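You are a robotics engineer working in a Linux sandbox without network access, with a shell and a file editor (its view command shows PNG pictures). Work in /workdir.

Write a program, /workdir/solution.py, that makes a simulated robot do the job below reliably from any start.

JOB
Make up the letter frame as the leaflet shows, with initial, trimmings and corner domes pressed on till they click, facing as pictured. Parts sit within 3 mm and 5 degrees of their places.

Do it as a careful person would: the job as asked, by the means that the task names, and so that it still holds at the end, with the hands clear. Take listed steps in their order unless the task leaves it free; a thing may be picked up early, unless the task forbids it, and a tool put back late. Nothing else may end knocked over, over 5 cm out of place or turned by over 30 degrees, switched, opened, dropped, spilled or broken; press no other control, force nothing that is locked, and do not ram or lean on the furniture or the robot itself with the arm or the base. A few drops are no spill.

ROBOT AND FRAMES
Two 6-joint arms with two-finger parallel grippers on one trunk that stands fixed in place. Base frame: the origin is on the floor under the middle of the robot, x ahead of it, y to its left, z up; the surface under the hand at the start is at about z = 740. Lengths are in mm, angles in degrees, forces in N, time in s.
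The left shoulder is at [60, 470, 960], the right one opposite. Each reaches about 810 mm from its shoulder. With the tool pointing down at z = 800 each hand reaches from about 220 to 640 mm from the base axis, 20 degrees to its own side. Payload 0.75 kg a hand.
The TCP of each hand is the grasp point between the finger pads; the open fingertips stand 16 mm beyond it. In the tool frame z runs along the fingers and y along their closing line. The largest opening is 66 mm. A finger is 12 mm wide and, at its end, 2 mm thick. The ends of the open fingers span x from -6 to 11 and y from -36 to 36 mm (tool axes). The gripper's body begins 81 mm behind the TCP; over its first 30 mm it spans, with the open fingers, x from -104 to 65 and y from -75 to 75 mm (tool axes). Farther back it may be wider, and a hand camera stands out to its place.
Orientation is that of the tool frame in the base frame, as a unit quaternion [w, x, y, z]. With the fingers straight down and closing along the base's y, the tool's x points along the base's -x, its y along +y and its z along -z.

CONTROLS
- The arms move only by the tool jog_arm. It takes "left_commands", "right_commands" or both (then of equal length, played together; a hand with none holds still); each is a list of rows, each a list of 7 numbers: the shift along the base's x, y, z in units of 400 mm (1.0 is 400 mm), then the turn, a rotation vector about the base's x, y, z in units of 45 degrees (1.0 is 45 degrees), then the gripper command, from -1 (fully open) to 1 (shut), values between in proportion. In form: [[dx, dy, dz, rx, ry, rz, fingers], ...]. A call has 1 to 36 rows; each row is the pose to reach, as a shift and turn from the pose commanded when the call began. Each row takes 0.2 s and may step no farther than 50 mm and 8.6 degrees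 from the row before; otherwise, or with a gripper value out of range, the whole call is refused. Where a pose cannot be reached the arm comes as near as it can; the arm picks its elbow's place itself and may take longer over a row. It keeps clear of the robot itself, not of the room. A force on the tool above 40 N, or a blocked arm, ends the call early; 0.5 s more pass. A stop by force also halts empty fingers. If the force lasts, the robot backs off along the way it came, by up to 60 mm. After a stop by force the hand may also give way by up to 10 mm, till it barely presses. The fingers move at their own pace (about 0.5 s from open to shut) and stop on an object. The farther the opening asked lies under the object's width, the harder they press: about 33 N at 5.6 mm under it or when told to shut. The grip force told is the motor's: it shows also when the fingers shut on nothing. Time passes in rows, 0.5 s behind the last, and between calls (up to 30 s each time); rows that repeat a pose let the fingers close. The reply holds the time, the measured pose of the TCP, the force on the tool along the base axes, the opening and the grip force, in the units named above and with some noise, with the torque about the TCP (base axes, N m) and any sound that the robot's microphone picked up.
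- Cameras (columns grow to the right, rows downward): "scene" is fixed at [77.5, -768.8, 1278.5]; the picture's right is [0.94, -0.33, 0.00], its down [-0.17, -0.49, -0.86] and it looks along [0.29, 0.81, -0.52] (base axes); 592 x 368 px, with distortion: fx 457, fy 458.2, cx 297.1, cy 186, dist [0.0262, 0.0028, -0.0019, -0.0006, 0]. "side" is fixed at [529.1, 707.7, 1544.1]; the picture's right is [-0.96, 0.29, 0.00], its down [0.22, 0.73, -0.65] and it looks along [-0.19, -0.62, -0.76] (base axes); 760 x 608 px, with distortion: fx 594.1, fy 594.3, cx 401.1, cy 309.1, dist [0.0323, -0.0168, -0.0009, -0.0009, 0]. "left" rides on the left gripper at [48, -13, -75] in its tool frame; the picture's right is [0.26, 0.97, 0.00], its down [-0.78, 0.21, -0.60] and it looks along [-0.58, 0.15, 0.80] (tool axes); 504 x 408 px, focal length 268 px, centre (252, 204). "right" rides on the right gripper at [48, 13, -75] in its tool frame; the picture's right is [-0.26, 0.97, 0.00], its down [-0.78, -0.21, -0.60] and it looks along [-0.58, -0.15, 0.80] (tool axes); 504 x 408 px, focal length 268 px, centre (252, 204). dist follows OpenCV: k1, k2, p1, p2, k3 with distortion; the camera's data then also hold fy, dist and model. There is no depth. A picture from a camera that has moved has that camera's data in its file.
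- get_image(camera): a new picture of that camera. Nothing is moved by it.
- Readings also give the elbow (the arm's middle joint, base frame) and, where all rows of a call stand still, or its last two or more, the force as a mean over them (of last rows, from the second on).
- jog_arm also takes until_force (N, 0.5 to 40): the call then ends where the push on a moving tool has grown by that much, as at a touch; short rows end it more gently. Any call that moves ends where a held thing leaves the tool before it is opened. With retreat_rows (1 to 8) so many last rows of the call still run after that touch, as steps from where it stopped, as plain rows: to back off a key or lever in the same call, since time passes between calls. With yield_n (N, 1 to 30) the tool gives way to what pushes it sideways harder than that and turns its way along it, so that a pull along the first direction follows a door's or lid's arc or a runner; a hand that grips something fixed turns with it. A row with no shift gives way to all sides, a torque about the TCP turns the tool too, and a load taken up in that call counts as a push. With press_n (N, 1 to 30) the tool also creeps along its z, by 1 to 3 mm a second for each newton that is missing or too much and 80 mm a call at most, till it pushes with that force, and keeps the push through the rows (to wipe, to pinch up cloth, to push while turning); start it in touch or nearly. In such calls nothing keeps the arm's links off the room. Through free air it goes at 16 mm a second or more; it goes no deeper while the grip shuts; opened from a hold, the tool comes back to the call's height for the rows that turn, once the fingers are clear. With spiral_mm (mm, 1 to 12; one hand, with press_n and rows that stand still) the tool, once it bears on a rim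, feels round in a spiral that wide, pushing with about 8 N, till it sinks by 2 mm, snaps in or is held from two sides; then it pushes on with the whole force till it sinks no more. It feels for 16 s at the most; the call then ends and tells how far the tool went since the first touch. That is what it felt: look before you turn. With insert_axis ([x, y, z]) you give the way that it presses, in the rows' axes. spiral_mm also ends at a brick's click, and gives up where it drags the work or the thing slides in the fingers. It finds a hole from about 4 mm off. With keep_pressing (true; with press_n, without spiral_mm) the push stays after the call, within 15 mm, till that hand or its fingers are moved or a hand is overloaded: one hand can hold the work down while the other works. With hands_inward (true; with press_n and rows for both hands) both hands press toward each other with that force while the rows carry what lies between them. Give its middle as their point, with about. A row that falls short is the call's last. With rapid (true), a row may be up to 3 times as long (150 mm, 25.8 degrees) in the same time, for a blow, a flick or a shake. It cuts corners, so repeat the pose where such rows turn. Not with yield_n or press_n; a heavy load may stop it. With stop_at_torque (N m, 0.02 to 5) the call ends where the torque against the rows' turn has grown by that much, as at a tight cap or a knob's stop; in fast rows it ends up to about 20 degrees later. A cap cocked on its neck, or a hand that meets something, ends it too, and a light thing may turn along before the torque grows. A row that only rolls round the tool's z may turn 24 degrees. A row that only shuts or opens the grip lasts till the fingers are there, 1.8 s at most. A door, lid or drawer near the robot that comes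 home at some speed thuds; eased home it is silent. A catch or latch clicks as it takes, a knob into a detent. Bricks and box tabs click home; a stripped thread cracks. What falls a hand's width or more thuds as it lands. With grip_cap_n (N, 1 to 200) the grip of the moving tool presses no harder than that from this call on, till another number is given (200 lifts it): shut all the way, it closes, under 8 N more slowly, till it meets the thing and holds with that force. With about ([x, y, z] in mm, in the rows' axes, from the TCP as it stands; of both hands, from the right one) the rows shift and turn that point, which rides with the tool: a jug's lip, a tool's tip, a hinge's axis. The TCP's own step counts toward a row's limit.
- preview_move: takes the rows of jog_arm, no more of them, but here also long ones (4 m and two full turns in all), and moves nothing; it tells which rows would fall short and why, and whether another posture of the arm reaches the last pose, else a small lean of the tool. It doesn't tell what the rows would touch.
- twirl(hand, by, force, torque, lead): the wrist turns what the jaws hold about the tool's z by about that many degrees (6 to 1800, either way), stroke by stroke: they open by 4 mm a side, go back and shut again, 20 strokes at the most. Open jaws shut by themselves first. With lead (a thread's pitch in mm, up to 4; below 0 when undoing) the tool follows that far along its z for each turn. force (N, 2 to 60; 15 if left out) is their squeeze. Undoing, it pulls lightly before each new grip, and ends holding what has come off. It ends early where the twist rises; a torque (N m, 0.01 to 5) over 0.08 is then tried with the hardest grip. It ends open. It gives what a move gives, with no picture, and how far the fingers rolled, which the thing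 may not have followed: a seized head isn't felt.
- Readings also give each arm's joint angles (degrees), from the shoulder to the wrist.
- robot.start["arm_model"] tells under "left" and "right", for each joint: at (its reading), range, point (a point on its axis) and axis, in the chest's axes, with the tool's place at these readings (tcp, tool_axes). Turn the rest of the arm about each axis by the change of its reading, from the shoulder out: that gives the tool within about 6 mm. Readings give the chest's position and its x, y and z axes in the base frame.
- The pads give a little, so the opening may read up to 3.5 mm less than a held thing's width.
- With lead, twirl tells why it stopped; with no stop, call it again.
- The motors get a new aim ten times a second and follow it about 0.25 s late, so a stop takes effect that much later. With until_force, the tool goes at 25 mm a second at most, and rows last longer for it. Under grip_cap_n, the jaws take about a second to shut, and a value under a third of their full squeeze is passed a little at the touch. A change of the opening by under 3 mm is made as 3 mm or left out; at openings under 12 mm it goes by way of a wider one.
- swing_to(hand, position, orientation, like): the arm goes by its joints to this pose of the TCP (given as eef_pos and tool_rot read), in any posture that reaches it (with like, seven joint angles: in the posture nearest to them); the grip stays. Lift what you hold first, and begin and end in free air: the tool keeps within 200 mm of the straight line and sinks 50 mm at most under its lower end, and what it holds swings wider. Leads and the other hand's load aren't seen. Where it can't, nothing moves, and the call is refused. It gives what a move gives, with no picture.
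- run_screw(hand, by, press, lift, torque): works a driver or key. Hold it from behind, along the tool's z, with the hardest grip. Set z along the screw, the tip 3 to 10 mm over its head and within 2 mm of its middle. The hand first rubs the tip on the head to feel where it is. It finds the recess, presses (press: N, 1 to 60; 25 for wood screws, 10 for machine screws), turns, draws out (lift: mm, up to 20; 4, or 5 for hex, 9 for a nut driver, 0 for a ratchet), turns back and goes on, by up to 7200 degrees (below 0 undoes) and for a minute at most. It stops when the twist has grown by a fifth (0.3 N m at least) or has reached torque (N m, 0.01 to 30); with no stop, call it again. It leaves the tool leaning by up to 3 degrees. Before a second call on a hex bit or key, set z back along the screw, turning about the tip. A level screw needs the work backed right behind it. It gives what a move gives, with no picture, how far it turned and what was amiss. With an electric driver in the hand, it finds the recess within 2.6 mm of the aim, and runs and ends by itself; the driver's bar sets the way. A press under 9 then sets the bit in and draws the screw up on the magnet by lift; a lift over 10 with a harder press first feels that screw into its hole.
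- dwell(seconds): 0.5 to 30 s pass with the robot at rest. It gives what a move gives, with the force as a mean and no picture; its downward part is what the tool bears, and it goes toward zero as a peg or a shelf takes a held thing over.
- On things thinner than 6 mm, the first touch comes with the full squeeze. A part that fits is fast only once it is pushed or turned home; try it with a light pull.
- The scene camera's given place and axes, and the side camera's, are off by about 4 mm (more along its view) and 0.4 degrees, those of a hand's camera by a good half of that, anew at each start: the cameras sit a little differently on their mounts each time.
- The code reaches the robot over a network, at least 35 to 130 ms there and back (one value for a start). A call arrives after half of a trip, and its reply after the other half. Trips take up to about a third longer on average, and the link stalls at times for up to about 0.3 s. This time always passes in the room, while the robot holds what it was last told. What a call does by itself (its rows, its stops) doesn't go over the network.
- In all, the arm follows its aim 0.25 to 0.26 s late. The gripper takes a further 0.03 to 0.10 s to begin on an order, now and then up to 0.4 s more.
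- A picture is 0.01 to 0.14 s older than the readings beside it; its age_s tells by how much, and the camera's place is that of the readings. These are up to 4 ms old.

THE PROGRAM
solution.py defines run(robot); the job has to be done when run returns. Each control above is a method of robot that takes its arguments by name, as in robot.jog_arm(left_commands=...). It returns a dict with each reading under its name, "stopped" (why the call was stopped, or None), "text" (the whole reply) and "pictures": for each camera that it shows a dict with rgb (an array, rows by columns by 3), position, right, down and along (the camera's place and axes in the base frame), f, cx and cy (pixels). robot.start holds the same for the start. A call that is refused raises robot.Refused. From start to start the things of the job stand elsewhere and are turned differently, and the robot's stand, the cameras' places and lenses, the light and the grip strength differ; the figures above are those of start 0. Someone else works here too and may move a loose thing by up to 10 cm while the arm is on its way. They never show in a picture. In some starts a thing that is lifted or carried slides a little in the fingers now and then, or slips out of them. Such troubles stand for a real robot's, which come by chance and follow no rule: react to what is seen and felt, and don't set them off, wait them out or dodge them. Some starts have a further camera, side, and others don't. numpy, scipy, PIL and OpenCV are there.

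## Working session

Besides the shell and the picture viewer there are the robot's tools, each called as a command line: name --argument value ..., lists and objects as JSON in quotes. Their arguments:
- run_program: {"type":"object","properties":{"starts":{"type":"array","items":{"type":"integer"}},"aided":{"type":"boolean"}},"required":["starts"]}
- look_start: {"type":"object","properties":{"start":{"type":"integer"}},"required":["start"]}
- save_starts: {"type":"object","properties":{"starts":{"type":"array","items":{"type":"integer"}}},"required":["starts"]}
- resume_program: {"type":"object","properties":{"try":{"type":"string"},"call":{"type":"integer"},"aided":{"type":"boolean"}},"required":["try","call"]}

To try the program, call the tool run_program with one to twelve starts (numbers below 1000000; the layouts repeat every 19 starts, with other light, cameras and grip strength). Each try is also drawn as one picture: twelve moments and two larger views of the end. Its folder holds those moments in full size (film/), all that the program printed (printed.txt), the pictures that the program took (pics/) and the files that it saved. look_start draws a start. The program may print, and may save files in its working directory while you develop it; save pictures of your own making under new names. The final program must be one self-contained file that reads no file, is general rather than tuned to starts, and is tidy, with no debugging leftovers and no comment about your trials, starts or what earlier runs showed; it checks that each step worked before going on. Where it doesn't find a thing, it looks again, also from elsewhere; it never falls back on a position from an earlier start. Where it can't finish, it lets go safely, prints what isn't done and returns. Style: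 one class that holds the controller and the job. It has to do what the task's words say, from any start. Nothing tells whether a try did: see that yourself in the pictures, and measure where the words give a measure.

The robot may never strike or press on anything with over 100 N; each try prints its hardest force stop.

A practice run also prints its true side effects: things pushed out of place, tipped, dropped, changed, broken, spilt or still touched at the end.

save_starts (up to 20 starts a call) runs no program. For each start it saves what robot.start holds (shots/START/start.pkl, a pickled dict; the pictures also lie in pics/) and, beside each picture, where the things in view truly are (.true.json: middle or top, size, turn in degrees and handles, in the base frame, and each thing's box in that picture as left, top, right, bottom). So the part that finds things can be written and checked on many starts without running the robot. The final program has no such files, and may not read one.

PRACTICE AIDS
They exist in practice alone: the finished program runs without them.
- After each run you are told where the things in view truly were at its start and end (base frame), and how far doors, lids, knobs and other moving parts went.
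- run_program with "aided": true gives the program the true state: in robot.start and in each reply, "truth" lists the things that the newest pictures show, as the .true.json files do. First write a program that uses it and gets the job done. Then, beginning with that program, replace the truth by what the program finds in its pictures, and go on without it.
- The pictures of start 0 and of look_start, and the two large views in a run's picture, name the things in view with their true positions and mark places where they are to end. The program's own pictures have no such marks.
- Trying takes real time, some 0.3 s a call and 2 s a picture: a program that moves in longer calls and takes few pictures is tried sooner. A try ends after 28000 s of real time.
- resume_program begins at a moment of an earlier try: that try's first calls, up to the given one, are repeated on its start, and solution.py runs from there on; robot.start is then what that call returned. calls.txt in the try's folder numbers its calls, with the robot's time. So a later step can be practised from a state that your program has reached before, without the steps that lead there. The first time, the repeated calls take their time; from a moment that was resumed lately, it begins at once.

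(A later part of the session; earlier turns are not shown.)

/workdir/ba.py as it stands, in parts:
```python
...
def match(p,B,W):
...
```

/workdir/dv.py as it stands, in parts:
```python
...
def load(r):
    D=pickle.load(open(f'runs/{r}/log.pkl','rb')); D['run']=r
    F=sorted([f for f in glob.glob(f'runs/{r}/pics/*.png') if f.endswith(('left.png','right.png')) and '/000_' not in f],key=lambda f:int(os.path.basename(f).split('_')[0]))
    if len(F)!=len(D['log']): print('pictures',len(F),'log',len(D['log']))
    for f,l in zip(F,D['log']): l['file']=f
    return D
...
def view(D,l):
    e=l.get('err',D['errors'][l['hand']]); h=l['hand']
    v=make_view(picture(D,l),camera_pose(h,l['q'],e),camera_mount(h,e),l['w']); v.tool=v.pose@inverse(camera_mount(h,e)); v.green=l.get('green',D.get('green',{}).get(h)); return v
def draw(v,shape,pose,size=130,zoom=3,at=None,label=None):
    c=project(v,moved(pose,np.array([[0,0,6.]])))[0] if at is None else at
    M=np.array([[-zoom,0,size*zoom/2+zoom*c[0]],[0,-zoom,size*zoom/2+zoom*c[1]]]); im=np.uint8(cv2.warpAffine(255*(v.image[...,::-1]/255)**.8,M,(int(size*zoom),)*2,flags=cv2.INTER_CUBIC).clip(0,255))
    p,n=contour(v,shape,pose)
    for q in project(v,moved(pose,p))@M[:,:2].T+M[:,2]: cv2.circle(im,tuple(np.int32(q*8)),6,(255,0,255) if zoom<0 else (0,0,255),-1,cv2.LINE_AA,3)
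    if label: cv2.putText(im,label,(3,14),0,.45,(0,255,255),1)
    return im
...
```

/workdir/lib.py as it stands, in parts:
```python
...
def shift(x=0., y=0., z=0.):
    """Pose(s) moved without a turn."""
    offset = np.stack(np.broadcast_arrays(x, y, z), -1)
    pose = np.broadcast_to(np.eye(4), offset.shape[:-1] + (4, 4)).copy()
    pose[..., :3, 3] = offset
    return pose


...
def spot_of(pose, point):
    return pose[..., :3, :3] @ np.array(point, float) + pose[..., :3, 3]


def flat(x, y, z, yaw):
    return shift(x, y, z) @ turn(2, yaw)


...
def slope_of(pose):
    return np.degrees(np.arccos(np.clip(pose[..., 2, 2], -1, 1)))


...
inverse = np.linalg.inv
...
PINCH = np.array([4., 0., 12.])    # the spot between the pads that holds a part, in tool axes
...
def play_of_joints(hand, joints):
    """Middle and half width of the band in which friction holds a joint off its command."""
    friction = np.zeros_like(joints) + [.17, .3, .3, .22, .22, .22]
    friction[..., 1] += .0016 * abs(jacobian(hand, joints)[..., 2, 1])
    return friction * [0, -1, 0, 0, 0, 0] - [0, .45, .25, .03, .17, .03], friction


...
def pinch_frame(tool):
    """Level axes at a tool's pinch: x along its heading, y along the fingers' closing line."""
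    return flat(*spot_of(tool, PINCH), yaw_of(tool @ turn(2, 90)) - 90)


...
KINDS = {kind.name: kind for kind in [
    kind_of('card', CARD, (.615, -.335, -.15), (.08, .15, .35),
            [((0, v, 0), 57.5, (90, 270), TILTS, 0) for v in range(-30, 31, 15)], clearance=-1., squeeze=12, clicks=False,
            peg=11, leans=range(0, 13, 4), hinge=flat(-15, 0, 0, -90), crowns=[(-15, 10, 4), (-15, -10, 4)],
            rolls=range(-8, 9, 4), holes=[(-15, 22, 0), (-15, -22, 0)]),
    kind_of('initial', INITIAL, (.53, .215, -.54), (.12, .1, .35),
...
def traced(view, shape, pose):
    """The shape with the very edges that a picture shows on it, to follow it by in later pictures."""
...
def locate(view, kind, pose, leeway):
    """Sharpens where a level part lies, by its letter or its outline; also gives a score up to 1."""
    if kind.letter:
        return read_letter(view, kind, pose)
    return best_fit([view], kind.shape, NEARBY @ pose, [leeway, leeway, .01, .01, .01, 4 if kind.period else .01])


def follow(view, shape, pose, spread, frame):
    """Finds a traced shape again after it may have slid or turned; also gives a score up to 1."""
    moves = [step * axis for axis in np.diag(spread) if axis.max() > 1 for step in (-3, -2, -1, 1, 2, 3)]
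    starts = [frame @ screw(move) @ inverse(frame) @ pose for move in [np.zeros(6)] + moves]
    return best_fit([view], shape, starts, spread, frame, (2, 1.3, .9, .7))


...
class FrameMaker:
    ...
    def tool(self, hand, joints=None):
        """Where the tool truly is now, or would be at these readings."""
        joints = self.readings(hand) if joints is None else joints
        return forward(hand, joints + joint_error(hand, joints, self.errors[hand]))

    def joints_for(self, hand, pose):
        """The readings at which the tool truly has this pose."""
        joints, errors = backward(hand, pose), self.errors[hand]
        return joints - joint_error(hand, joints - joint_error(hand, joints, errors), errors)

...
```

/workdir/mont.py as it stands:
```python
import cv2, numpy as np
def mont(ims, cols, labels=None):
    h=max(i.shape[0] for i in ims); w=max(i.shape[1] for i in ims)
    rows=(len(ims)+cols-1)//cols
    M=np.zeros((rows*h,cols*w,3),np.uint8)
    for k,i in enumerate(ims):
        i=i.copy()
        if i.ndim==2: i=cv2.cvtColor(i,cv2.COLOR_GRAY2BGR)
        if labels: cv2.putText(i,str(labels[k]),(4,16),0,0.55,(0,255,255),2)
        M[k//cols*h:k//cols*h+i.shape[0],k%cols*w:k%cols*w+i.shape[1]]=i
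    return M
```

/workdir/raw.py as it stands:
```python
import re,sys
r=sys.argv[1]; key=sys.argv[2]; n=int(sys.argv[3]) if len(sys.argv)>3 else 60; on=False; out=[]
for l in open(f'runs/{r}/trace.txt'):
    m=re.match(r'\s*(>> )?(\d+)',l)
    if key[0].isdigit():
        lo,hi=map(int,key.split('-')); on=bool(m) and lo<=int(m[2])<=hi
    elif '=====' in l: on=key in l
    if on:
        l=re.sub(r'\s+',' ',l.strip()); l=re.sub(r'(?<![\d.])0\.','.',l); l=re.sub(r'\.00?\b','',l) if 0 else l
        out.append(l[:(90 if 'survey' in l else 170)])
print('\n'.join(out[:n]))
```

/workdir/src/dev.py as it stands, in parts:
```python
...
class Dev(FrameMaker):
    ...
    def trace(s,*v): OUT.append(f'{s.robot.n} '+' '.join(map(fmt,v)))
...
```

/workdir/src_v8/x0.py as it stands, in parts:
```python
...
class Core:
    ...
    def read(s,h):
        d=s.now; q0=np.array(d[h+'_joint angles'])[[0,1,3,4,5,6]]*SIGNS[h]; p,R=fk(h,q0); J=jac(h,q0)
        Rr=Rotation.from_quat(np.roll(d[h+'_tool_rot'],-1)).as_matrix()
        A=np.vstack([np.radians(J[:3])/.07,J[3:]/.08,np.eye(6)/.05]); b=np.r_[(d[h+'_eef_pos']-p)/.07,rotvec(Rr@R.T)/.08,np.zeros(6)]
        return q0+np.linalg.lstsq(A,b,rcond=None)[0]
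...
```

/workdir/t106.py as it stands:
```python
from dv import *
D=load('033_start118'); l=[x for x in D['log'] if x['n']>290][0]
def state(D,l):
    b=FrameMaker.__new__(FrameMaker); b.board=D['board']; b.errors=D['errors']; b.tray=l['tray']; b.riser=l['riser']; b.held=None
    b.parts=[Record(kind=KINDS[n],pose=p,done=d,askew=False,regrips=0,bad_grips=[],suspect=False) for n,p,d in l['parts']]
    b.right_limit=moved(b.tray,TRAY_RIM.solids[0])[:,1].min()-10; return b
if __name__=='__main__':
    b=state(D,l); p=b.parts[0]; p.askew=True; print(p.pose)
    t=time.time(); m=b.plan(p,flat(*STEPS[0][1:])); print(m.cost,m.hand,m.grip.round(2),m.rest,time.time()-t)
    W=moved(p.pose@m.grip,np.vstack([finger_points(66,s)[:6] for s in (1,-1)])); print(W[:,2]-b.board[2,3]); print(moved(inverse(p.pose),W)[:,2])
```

```bash
cd /workdir && cat > t113.py <<'E'
from t106 import *
for r,lo,hi in (('035_start208',1683,1765),('034_start113',30,111)):
  D=load(r); b=state(D,D['log'][-6]); print(r,D['errors']['right'][:12],D['board'][:3,3])
  for l in D['log']:
    if lo<l['n']<hi:
        T=b.tool('right',l['q']); print(l['n'],l['tag'],l['q'].round(1),spot_of(inverse(D['board'])@T,PINCH),round(180-slope_of(T),1))
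        if l['held'] and l['tag']=='set_on_pegs':
            for z in (19,12):
                g=D['board']@flat(104,79,z,0); P=T@l['held'][1]; q=b.joints_for('right',shift(*(g-P)[:3,3])@T); print('     at',z,q.round(1), play_of_joints('right',q))
E
python3 t113.py; python3 raw.py 035_start201 'corner dome' 200 | grep -A16 '===== corner dome \[104.0 79\|===== corner dome \[-104.0 79' | cut -c1-160
```

```text
035_start208 [-0.78 -1.15  0.77  1.91 -0.06 -4.45 -0.    0.33 -0.57  1.44  0.66  0.  ] [585.68  71.42 748.16]
1684 grip [  10.9   53.4   81.3   54.3   73.5 -129.7] [ 296.72 -111.57    7.53] 54.4
1689 feel_goal [ 37.8  64.6  43.8 -21.8  18.1  27.4] [104.21  83.18  69.48] 55.0
1713 set_on_pegs [ 38.6  67.9  42.3 -23.1  17.4  29. ] [97.26 76.54 41.28] 54.1
     at 19 [ 37.8  69.5  41.7 -22.4  16.2  28. ] (array([ 0.  , -1.94, -0.25, -0.03, -0.17, -0.03]), array([0.17, 1.49, 0.3 , 0.22, 0.22, 0.22]))
     at 12 [ 37.8  70.4  41.2 -22.9  15.8  28.6] (array([ 0.  , -1.94, -0.25, -0.03, -0.17, -0.03]), array([0.17, 1.49, 0.3 , 0.22, 0.22, 0.22]))
1735 set_on_pegs [ 37.9  68.5  42.6 -25.7  14.8  31.3] [102.27  83.6   38.5 ] 55.8
     at 19 [ 37.9  69.1  43.4 -28.5  13.5  34.2] (array([ 0.  , -1.94, -0.25, -0.03, -0.17, -0.03]), array([0.17, 1.49, 0.3 , 0.22, 0.22, 0.22]))
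     at 12 [ 37.9  70.1  42.9 -29.3  13.1  35.1] (array([ 0.  , -1.94, -0.25, -0.03, -0.17, -0.03]), array([0.17, 1.49, 0.3 , 0.22, 0.22, 0.22]))
1755 facing_error [ 37.8  65.9  41.1 -20.6  18.6  25.7] [100.22  87.26  72.16] 55.8
1758 facing_error [ 33.4  62.8  46.2  15.7  29.4 -19.8] [126.78  59.08  45.42] 43.8
1761 facing_error [ 42.   63.5  40.2 -33.   38.2  49.6] [114.13  55.98  74.06] 45.9
1764 inspect [ 33.5  62.7  46.3  15.3  29.3 -19.3] [126.44  58.4   45.62] 43.7
pictures 16 log 15
034_start113 [-0.9   0.08  0.06  1.93 -0.06 -4.41 -0.    0.79 -1.53  0.69  0.21  0.  ] [586.68  70.99 747.95]
31 grip [  10.8   54.3   80.5   54.1   74.6 -129.7] [ 297.59 -112.21    4.57] 54.9
34 grip [  10.8   54.2   80.5   54.    74.5 -129.7] [ 297.62 -112.33    4.77] 54.9
40 feel_goal [ 37.9  64.3  45.  -23.8  16.8  29.6] [104.43  82.2   67.94] 55.6
59 set_on_pegs [ 38.5  68.2  42.1 -23.4  17.1  29.7] [98.15 77.4  38.09] 54.2
     at 19 [ 37.9  69.4  42.1 -23.3  15.8  29.4] (array([ 0.  , -1.94, -0.25, -0.03, -0.17, -0.03]), array([0.17, 1.49, 0.3 , 0.22, 0.22, 0.22]))
     at 12 [ 37.9  70.3  41.6 -23.9  15.4  30. ] (array([ 0.  , -1.94, -0.25, -0.03, -0.17, -0.03]), array([0.17, 1.49, 0.3 , 0.22, 0.22, 0.22]))
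91 facing_error [ 38.   65.5  43.6 -21.6  16.8  27.4] [100.47  81.9   62.67] 55.5
94 press [ 31.8  65.3  47.9  61.6  18.4 -67.8] [106.62  78.86  56.27] 59.7
110 facing_error [ 31.9  64.6  46.6  56.8  19.5 -62.7] [104.03  81.12  70.44] 59.8
1546 ===== corner dome [-104.0 79.0] cpu 76
1549 inspect corner dome .26 .68 [480.6 -222.9 744.0] 2.07 [.6 1.1]
1549 plan right 6.63 tilt .00 rest ([389.7 -25.8 740.0] -90.39)
1552 above right .80 [.1 .4] -.00
1562 push -2.2/4 -2.3/9 -2.2/3 side [-.6 -.3]
1562 rise -.89
1568 between .78 [-.1 .1] -.00
1571 shut 14.60 .62 [-.0 -.1 .0] .00
1577 hover .55 [-.2 1.0] -2.12 .00 14.60
1587 push -.1/10 -.0/1 side [-.4 -.3]
1587 down 1.78
1592 inspect corner dome .34 .83 [390.0 -25.8 740.0] 5.46 [.3 -.0]
1592 plan left 2.62 tilt 40.00 rest (lean .00 False)
1596 above left .82 [1.7 .1] .00
1602 push -.0/7 -.0/4 side [.0 -.1]
1602 rise 1.86
1606 between .86 [-.2 -.0] -.00
--
1641 ===== corner dome [104.0 79.0] cpu 78
1645 inspect corner dome .25 .70 [543.6 -278.7 744.0] -2.89 [1.6 -.7]
1645 plan right 3.99 tilt 45.00 rest (lean .00 False)
1649 above right .80 [-.6 .1] .00
1657 push -.1/8 .1/4 side [.3 .0]
1657 rise -.29
1662 between .84 [-.4 -.6] .00
1665 shut 14.80 .81 [-.2 .1 .3] .10
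1669 hover .68 [.2 .1] -1.70 -.00 14.80
1686 push -.1/8 .2/1 side [.1 .5]
1687 felt 1.01 .75 [-.5 -.2]
1689 hover .71 [.2 .3] -2.39 -.00 14.80
1704 at [.5 -.7 -1.6]
>> 1710 heard: snap
1711 push -2.2/4 -4.5/4 -4.6/6 -5.0/9 -5.2/12 -6.0/11 -5.8/-0 side [-.2 .6]
1711 set .00 .00 -.62 13
1715 placed .91 [.7 .4 -.0] .00
```

```bash
cd /workdir && cat > t114.py <<'E'
from dv import *
D=load(sys.argv[1]); ims=[]
for n in map(int,sys.argv[2:]):
    l=[x for x in D['log'] if x['n']>=n][0]; im=cv2.imread(l['file']); cv2.putText(im,f"{l['n']} {l['tag']} {l['hand']}",(3,14),0,.5,(0,255,255),1); ims.append(im)
cv2.imwrite('v.png',mont(ims,3))
E
python3 t114.py 035_start208 1755 1761 1764 1769 1774 1810
```

```text
(no output)
```

View /workdir/v.png

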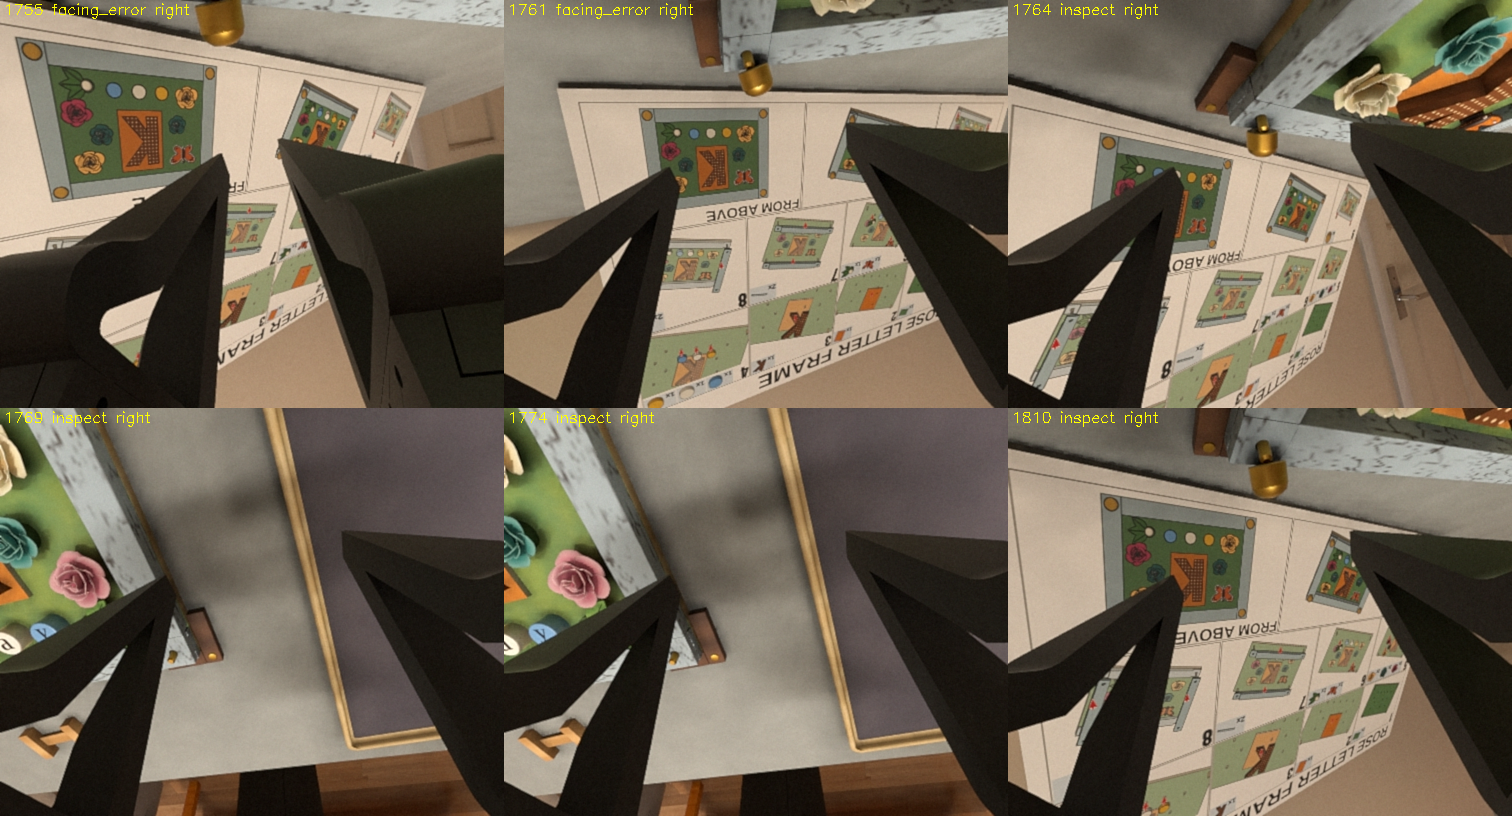

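```bash
cd /workdir && for s in 190 195; do grep -B4 -A3 'stopped in row' runs/035_start$s/trace.txt | cut -c1-200; done; python3 st.py '035_*' | cut -c1-330; cat > t115.py <<'E'
from t106 import *
ims=[]
for r,n in (('035_start192',177),('035_start191',187),('035_start203',184)):
    D=load(r); i=[k for k,x in enumerate(D['log']) if x['n']==n][0]; l0,l1=D['log'][i-1],D['log'][i]; v0,v1=view(D,l0),view(D,l1); K=KINDS['card']
    pose,s=locate(v0,K,l0['parts'][0][1],3); E=traced(v0,K.shape,pose); c=v1.tool@inverse(v0.tool)@pose
    g,s1=follow(v1,E,c,[1.05,.7,.7,.01,.01,3],pinch_frame(v1.tool)); print(r,s,len(E.edges),s1,locate(v1,K,pose,2)[1])
    ims+=[draw(v0,E,pose,330,1.4),draw(v1,E,g,330,1.4)]
cv2.imwrite('v.png',mont(ims[::2]+ims[1::2],3))
E
python3 t115.py
```

```text
233 plan left 0.08 tilt 0.00 rest (lean 0.00 False)
237 above left 0.90 [-0.2 -0.3] -0.02
246    push -1.3/6 -1.3/6 -0.2/2 side [0.3 -0.8]
246 rise -0.08
   >> 252 stopped in row 1 (left hand): the force on the tool passed its limit at 40 N (the readings are from after the stop); the commanded pose is now the measured one
252 STOP the left arm was stopped: stopped in row 1 (left hand): the force on the tool passed its limit at 40 N (the readings are from after the stop); the commanded pose is now the measured one
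261 inspect initial 0.58 0.90 [282.6 -50.4 740.0] -110.15 [0.4 0.1]
261 plan left 0.08 tilt 0.00 rest (lean 0.00 False)
265 above left 0.87 [-0.3 -0.4] -0.04
216 plan right 2.05 tilt 20.00 rest (lean 0.00 False)
219 above right 0.73 [0.5 0.5] -0.13
225    push -0.0/8 0.1/3 side [-0.2 -0.1]
225 rise 1.62
   >> 231 stopped in row 1 (right hand): the force on the tool passed its limit at 40 N (the readings are from after the stop); the commanded pose is now the measured one
231 STOP the right arm was stopped: stopped in row 1 (right hand): the force on the tool passed its limit at 40 N (the readings are from after the stop); the commanded pose is now the measured one
239 inspect initial 0.66 0.83 [338.6 -102.8 740.0] 108.03 [2.2 0.7]
239 plan right 2.04 tilt 25.00 rest (lean 0.00 False)
243 above right 0.73 [-0.1 0.4] -0.05
card 24 picks, 2 to rest: 192@20:Xs 192@15:Xs 192@35:Xs 192@10:Xs 192@25:Xs 192@10:Xs 192@45:Xs 192@25:Xs 192@10:Xs 192@25:Xs 195@20:2 198@15:Xs
initial 27 picks, 4 to rest: 190@0:Xr 190@0:p 191@0:2D 191@15:Xa 191@35:Xa 191@5:Xr 191@15:Xa 191@55:Xa 191@10:Xa 192@25:pu 195@20:Xr 195@25:2 198@25:p 201@45:pu 202@15:p 203@15:4D 203@10:Xr 203@35:Xa 203@45:Xa 203@10:Xa 208@35:2pu
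bead 47 picks, 3 to rest: 190@20:2 191@35:pppppttttuuuuuuuu 191@0:Xr 191@0:Xr 191@0:Xr 191@0:Xr 191@0:Xr 191@5:Xr 191@5:Xr 191@5:Xr 191@15:Xa 191@30:ppppp 192@40:2p 192@30:4 194@35:4t 195@15:3 198@25:Xa 199@30:Xs 200@30:4 200@25:p 201@25:2 201@35:2pu 202@5:Xa 208@20:p 208@40:p
large rose 30 picks, 7 to rest: 194@40:t 194@0:0D 195@20:u 199@40:u 200@0:Xa 202@5:0D
small rose 30 picks, 9 to rest: 195@5:Xa 202@15:0D
medium rose 12 picks, 2 to rest: 208@35:2
butterfly 18 picks, 8 to rest: 190@0:2 192@25:u 195@35:u 200@5:6 201@35:u
sprig 18 picks, 8 to rest: 
moulding 49 picks, 9 to rest: 190@5:2 198@5:2 201@20:2 202@5:2 202@0:2 208@35:2
dome 49 picks, 11 to rest: 190@20:p 190@5:p 192@20:p 194@20:pp 194@0:p 194@5:p 195@40:ppu 195@20:p 198@35:2pp 199@30:p 199@0:p 200@40:p 200@0:2 201@5:p 202@15:pp 202@10:pppp 208@55:2uuu
035_start192 0.8007419965322405 1877 0.3572406062226583 0.751870800787292
035_start191 0.7809297105805642 1670 0.4943300915734325 0.8334179385431971
035_start203 0.8031370524753741 628 0.8493062746928401 0.7915732628311566
```

View /workdir/v.png

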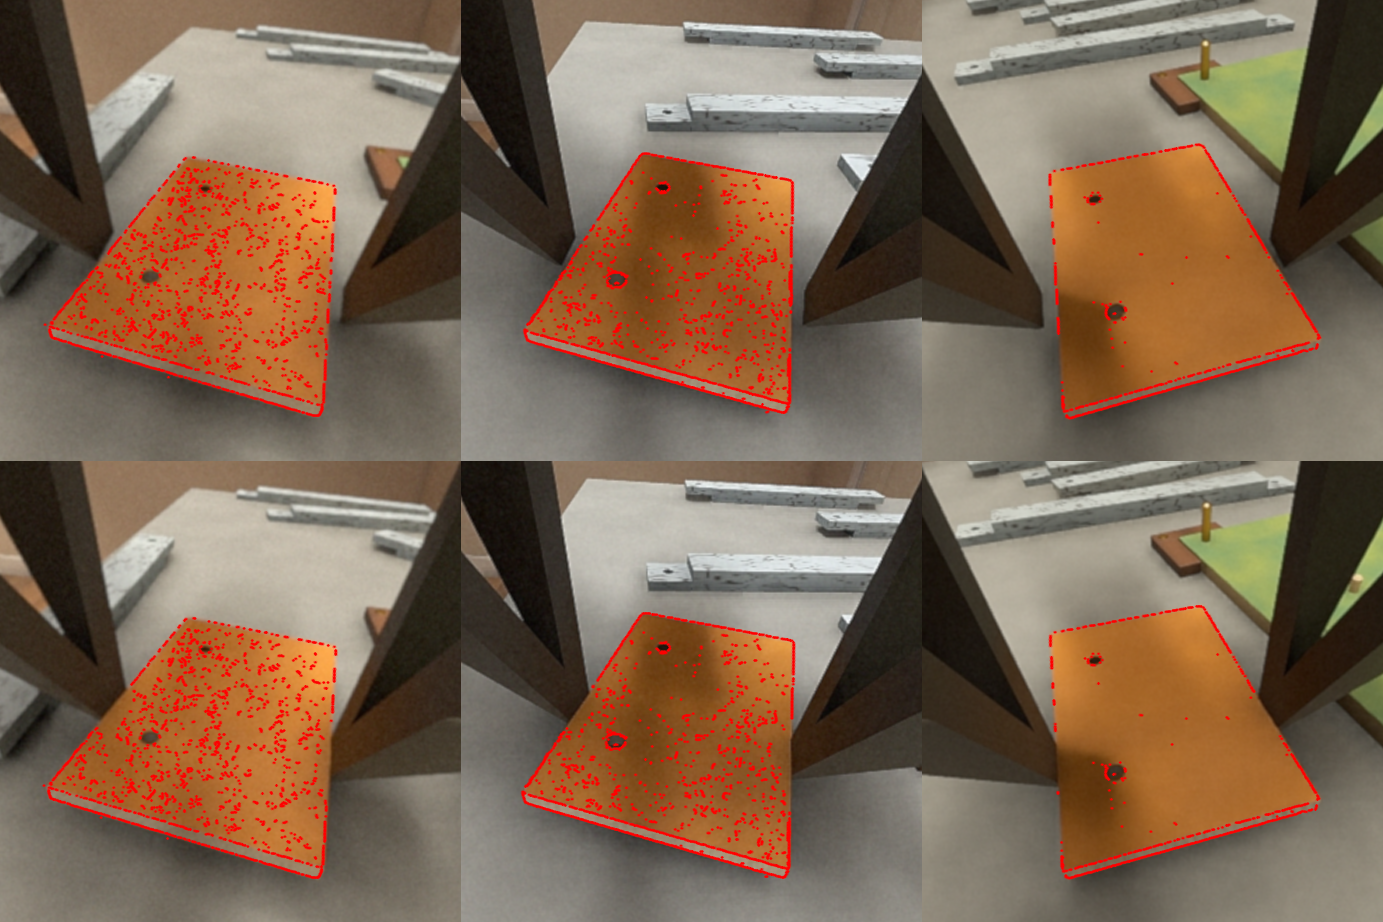

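```bash
cd /workdir && for s in 194 195 198 202 190 199 200 201; do echo == $s; python3 raw.py 035_start$s 'corner dome' 400 | grep -B2 ' pressed' | grep -v '^--\|placed' | cut -c1-200; done
```

```text
== 194
1513 push -.4/6 -1.0/14 -1.0/14 -1.4/15 -1.6/20 -1.7/23 -1.8/25 -1.8/28 .5/1 side [1.8 -1.0]
1513 pressed left .68 .86 [.9 -.3] (0 0) -1.85 11
>> 1537 heard: snap
1538 push -2.4/5 -2.8/9 -2.9/13 -3.2/16 -3.7/16 -3.0/2 side [.7 -.9]
1538 pressed left .68 .87 [.8 -.2] (1.70 0) -1.47 12
>> 1721 heard: snap
1722 push -.8/5 -.9/9 -1.1/12 -1.2/14 -1.7/18 -2.0/19 -2.4/22 -2.0/8 side [-.1 .2]
1722 pressed left .00 .79 [-.3 .1] (0 0) -2.61 14
>> 1793 heard: snap
1794 push -.4/6 -1.4/13 -1.3/10 -2.1/13 -.6/1 side [-.1 -.3]
1794 pressed right .12 .87 [-.5 -.8] (0 0) -2.51 15
== 195
1271 push -.5/9 -.7/11 -1.4/15 -1.5/15 -1.8/19 -2.0/20 -2.2/24 -2.3/29 .8/1 side [2.0 -1.9]
1271 pressed left 3.46 .84 [1.3 -1.1] (0 0) -1.39 11
>> 1292 heard: snap
1293 push -.5/7 -.7/10 -1.7/14 -1.7/13 -1.9/16 -2.3/20 -3.2/23 -1.2/0 side [1.0 .1]
1293 pressed left 3.46 .85 [1.6 -1.5] (1.70 0) -2.12 12
>> 1422 heard: snap
1423 push -4.2/5 -4.3/9 -5.1/13 -4.9/13 -5.3/18 -5.3/6 side [.1 .0]
1423 pressed right .80 .79 [-.0 -.7] (0 0) -.64 14
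== 198
1478 push -.5/4 -.9/10 -1.0/12 -1.6/15 -1.7/16 -1.9/20 -1.9/23 -2.0/30 -1.6/7 side [.2 -.2]
1478 pressed left 2.00 .89 [.7 .7] (0 0) -2.18 13
>> 1494 heard: snap
1495 push -3.5/8 -3.7/12 -3.9/15 -4.1/17 -4.6/22 -4.4/4 side [-.8 .9]
1495 pressed left .00 .86 [.5 .6] (1.70 0) -2.17 14
== 202
1470 push -.8/8 -1.0/16 -1.1/13 -1.2/16 -1.7/18 -1.8/23 -1.9/24 -2.0/30 -.2/2 side [.0 1.0]
1470 pressed right .53 .77 [.9 .6] (0 0) -2.59 13
>> 1490 heard: snap
1491 push -1.9/7 -1.9/8 -2.1/14 -2.2/15 -2.4/17 -3.1/22 -2.8/1 side [.6 .5]
1491 pressed right .53 .85 [.7 .6] (1.70 0) -2.28 14
1584 push -3.5/4 -4.3/12 -4.4/14 -4.5/16 -4.6/20 -4.9/20 -5.0/27 -5.0/28 -5.2/36 -4.3/9 side [-.4 -.4]
1584 pressed right .00 .88 [-.6 .1] (0 0) -2.52 14
1613 push -2.8/2 -3.1/8 -3.3/11 -3.6/16 -3.8/16 -4.0/27 -4.0/28 -4.1/35 -3.5/8 side [-.3 -.3]
1613 pressed right .00 .89 [-.3 .2] (1.70 0) -2.23 14
1634 push -.7/5 -.8/8 -1.2/12 -1.4/18 -1.5/21 -1.7/19 -1.9/29 -1.9/30 -1.4/7 side [-.1 .5]
1634 pressed right .00 .89 [-.2 .4] (-1.70 0) -2.13 14
>> 1651 heard: snap
1652 push -2.3/7 -2.4/12 -2.5/15 -2.7/16 -3.1/18 -4.0/27 -3.9/8 side [-.7 -.7]
1652 pressed right .00 .89 [.0 .4] (.50 1.70) -2.66 15
== 190
>> 1397 heard: snap
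1398 push -.9/5 -1.1/7 -1.7/12 -1.9/14 -1.9/14 -2.6/19 -2.1/3 side [.9 1.1]
1398 pressed right .66 .83 [.7 -.0] (0 0) -1.99 13
>> 1538 heard: snap
1539 push -1.0/7 -1.2/9 -1.5/16 -1.7/19 -1.7/19 -2.8/22 -2.5/6 side [-.5 -.1]
1539 pressed right .00 .90 [-.1 -.4] (0 0) -2.35 15
== 199
>> 1288 heard: snap
1289 push -3.1/11 -3.3/15 -3.3/15 -3.5/15 -3.9/18 -4.7/24 -4.1/2 side [.0 .4]
1289 pressed left .16 .69 [.3 -.6] (0 0) -3.58 12
>> 1481 heard: snap
1482 push -1.7/2 -2.2/5 -2.5/9 -2.9/15 -3.0/18 -3.8/23 -3.6/10 side [.5 -.4]
1482 pressed left .00 .80 [.4 .1] (0 0) -3.36 14
== 200
>> 1485 heard: snap
1486 push -5.3/4 -5.7/10 -6.2/14 -7.1/19 -6.3/3 side [-.8 1.0]
1486 pressed left .16 .82 [.5 -.3] (0 0) -3.21 12
== 201
>> 1840 heard: snap
1841 push -1.9/8 -1.9/8 -2.2/13 -2.7/15 -3.2/22 -3.1/24 -3.2/32 -2.8/2 side [-.1 .3]
1841 pressed left .03 .77 [-.3 .8] (0 0) -2.15 14
```

```bash
cd /workdir && python3 t114.py 035_start190 251 256 272 && cp v.png v1.png && python3 t114.py 035_start195 230 235 250 && python3 -c "
import cv2,numpy as np
cv2.imwrite('v.png',np.vstack([cv2.imread('v1.png'),cv2.imread('v.png')]))"; sed -n '246,258p' runs/035_start190/calls.txt;  sed -n '225,235p' runs/035_start195/calls.txt
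```

```text
246 608.3 s jog_arm
247 609.8 s jog_arm
248 610.7 s jog_arm
249 611.7 s jog_arm
250 612.8 s dwell
251 612.9 s get_image
252 613.8 s jog_arm
253 615.3 s dwell
254 617.0 s jog_arm
255 619.2 s jog_arm
256 627.0 s jog_arm
257 632.9 s jog_arm
258 633.8 s swing_to
225 505.9 s jog_arm
226 507.1 s jog_arm
227 508.1 s jog_arm
228 509.1 s jog_arm
229 510.2 s dwell
230 510.3 s get_image
231 511.2 s jog_arm
232 512.8 s dwell
233 514.4 s jog_arm
234 516.6 s jog_arm
235 518.8 s jog_arm
```

View /workdir/v.png

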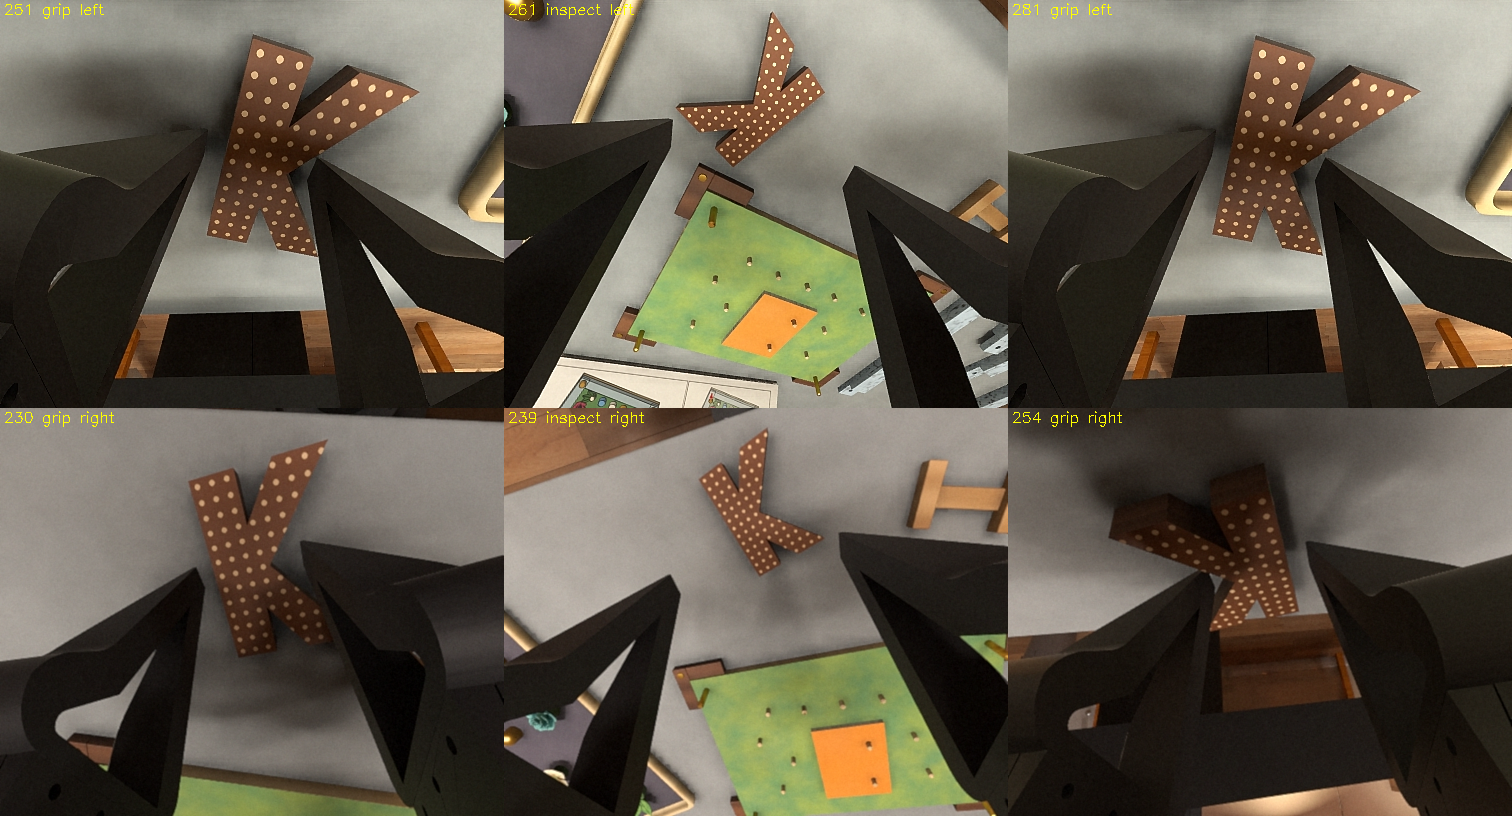

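```bash
cd /workdir && cat > t116.py <<'E'
import glob,re,collections,sys
R=collections.defaultdict(list)
for f in sorted(glob.glob('runs/02[5-9]_*/trace.txt')+glob.glob('runs/03[3-9]_*/trace.txt')+glob.glob('runs/04*/trace.txt')):
    L=open(f).read().split('\n'); name=''
    for i,ln in enumerate(L):
        m=re.match(r'\d+ ===== (.*?) \[',ln)
        if m: name=m[1]; tilt=None
        if ' pressed ' in ln and name.split()[-1] not in('card','moulding'):
            P=re.findall(r'(-?\d+\.\d)/(-?\d+)',L[i-1]); snap='snap' in L[i-2]; side=re.search(r'side \[(.*)\]',L[i-1])[1]
            R[name.split()[-1],f[5:8]>='034'].append((f[5:8]+f.split('start')[1].split('/')[0],snap,max(int(p[1]) for p in P),float(ln.split()[3]),re.search(r'\((.*?)\)',ln)[1],round(min(float(p[0]) for p in P)-float(P[0][0]),1)))
for k,v in sorted(R.items()):
    print(k,len(v),'clicked',sum(x[1] for x in v),'forces',sorted(x[2] for x in v if x[1])); print('    failed',[x[:1]+x[2:] for x in v if not x[1]])
E
python3 t116.py | cut -c1-900
```

```text
('bead', False) 8 clicked 8 forces [17, 18, 18, 18, 19, 19, 20, 20]
    failed []
('bead', True) 15 clicked 5 forces [17, 18, 22, 23, 26]
    failed [('035191', 2, 0.0, '0 0', -6.8), ('035191', 3, 0.0, '1.70 0', -6.5), ('035191', 2, 0.0, '-1.70 0', -1.8), ('035191', 3, 0.0, '0.50 1.70', -0.7), ('035191', 4, 0.0, '0.50 -1.70', -6.9), ('035191', 2, 1.54, '0 0', 0.0), ('035191', 3, 1.54, '1.70 0', 0.0), ('035191', 1, 1.54, '-1.70 0', 0.0), ('035191', 3, 1.54, '0.50 1.70', 0.0), ('035191', 2, 1.54, '0.50 -1.70', 0.0)]
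('dome', False) 45 clicked 36 forces [15, 15, 15, 16, 16, 16, 16, 17, 18, 18, 18, 18, 19, 19, 20, 20, 20, 20, 20, 20, 20, 21, 21, 22, 22, 23, 23, 23, 24, 25, 26, 26, 28, 28, 28, 32]
    failed [('02575', 10, 15.34, '0 0', -14.9), ('02575', 10, 15.34, '1.70 0', -4.7), ('02960', 28, 0.65, '0 0', -1.5), ('033113', 15, 14.95, '0 0', -20.7), ('033113', 11, 14.95, '1.70 0', -14.9), ('033113', 11, 14.95, '-1.70 0', -14.4), ('033113', 14, 14.95, '0.50 1.70', -9.8), ('033113', 8, 14.95, '0.50 -1.70', -14.5), ('033121', 23, 0.16, '0 0', -0.9)]
('dome', True) 23 clicked 16 forces [13, 15, 16, 18, 18, 19, 19, 22, 22, 22, 22, 23, 23, 24, 27, 32]
    failed [('035194', 28, 0.68, '0 0', -1.4), ('035195', 29, 3.46, '0 0', -1.8), ('035198', 30, 2.0, '0 0', -1.5), ('035202', 30, 0.53, '0 0', -1.2), ('035202', 36, 0.0, '0 0', -1.7), ('035202', 35, 0.0, '1.70 0', -1.3), ('035202', 30, 0.0, '-1.70 0', -1.2)]
('initial', False) 27 clicked 27 forces [7, 9, 10, 12, 12, 13, 13, 14, 15, 15, 16, 17, 17, 17, 17, 17, 18, 18, 18, 19, 20, 20, 21, 21, 21, 22, 22]
    failed []
('initial', True) 6 clicked 6 forces [10, 14, 15, 16, 20, 28]
    failed []
('rose', False) 2 clicked 2 forces [6, 10]
    failed []
('sprig', False) 1 clicked 1 forces [8]
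    failed []
```

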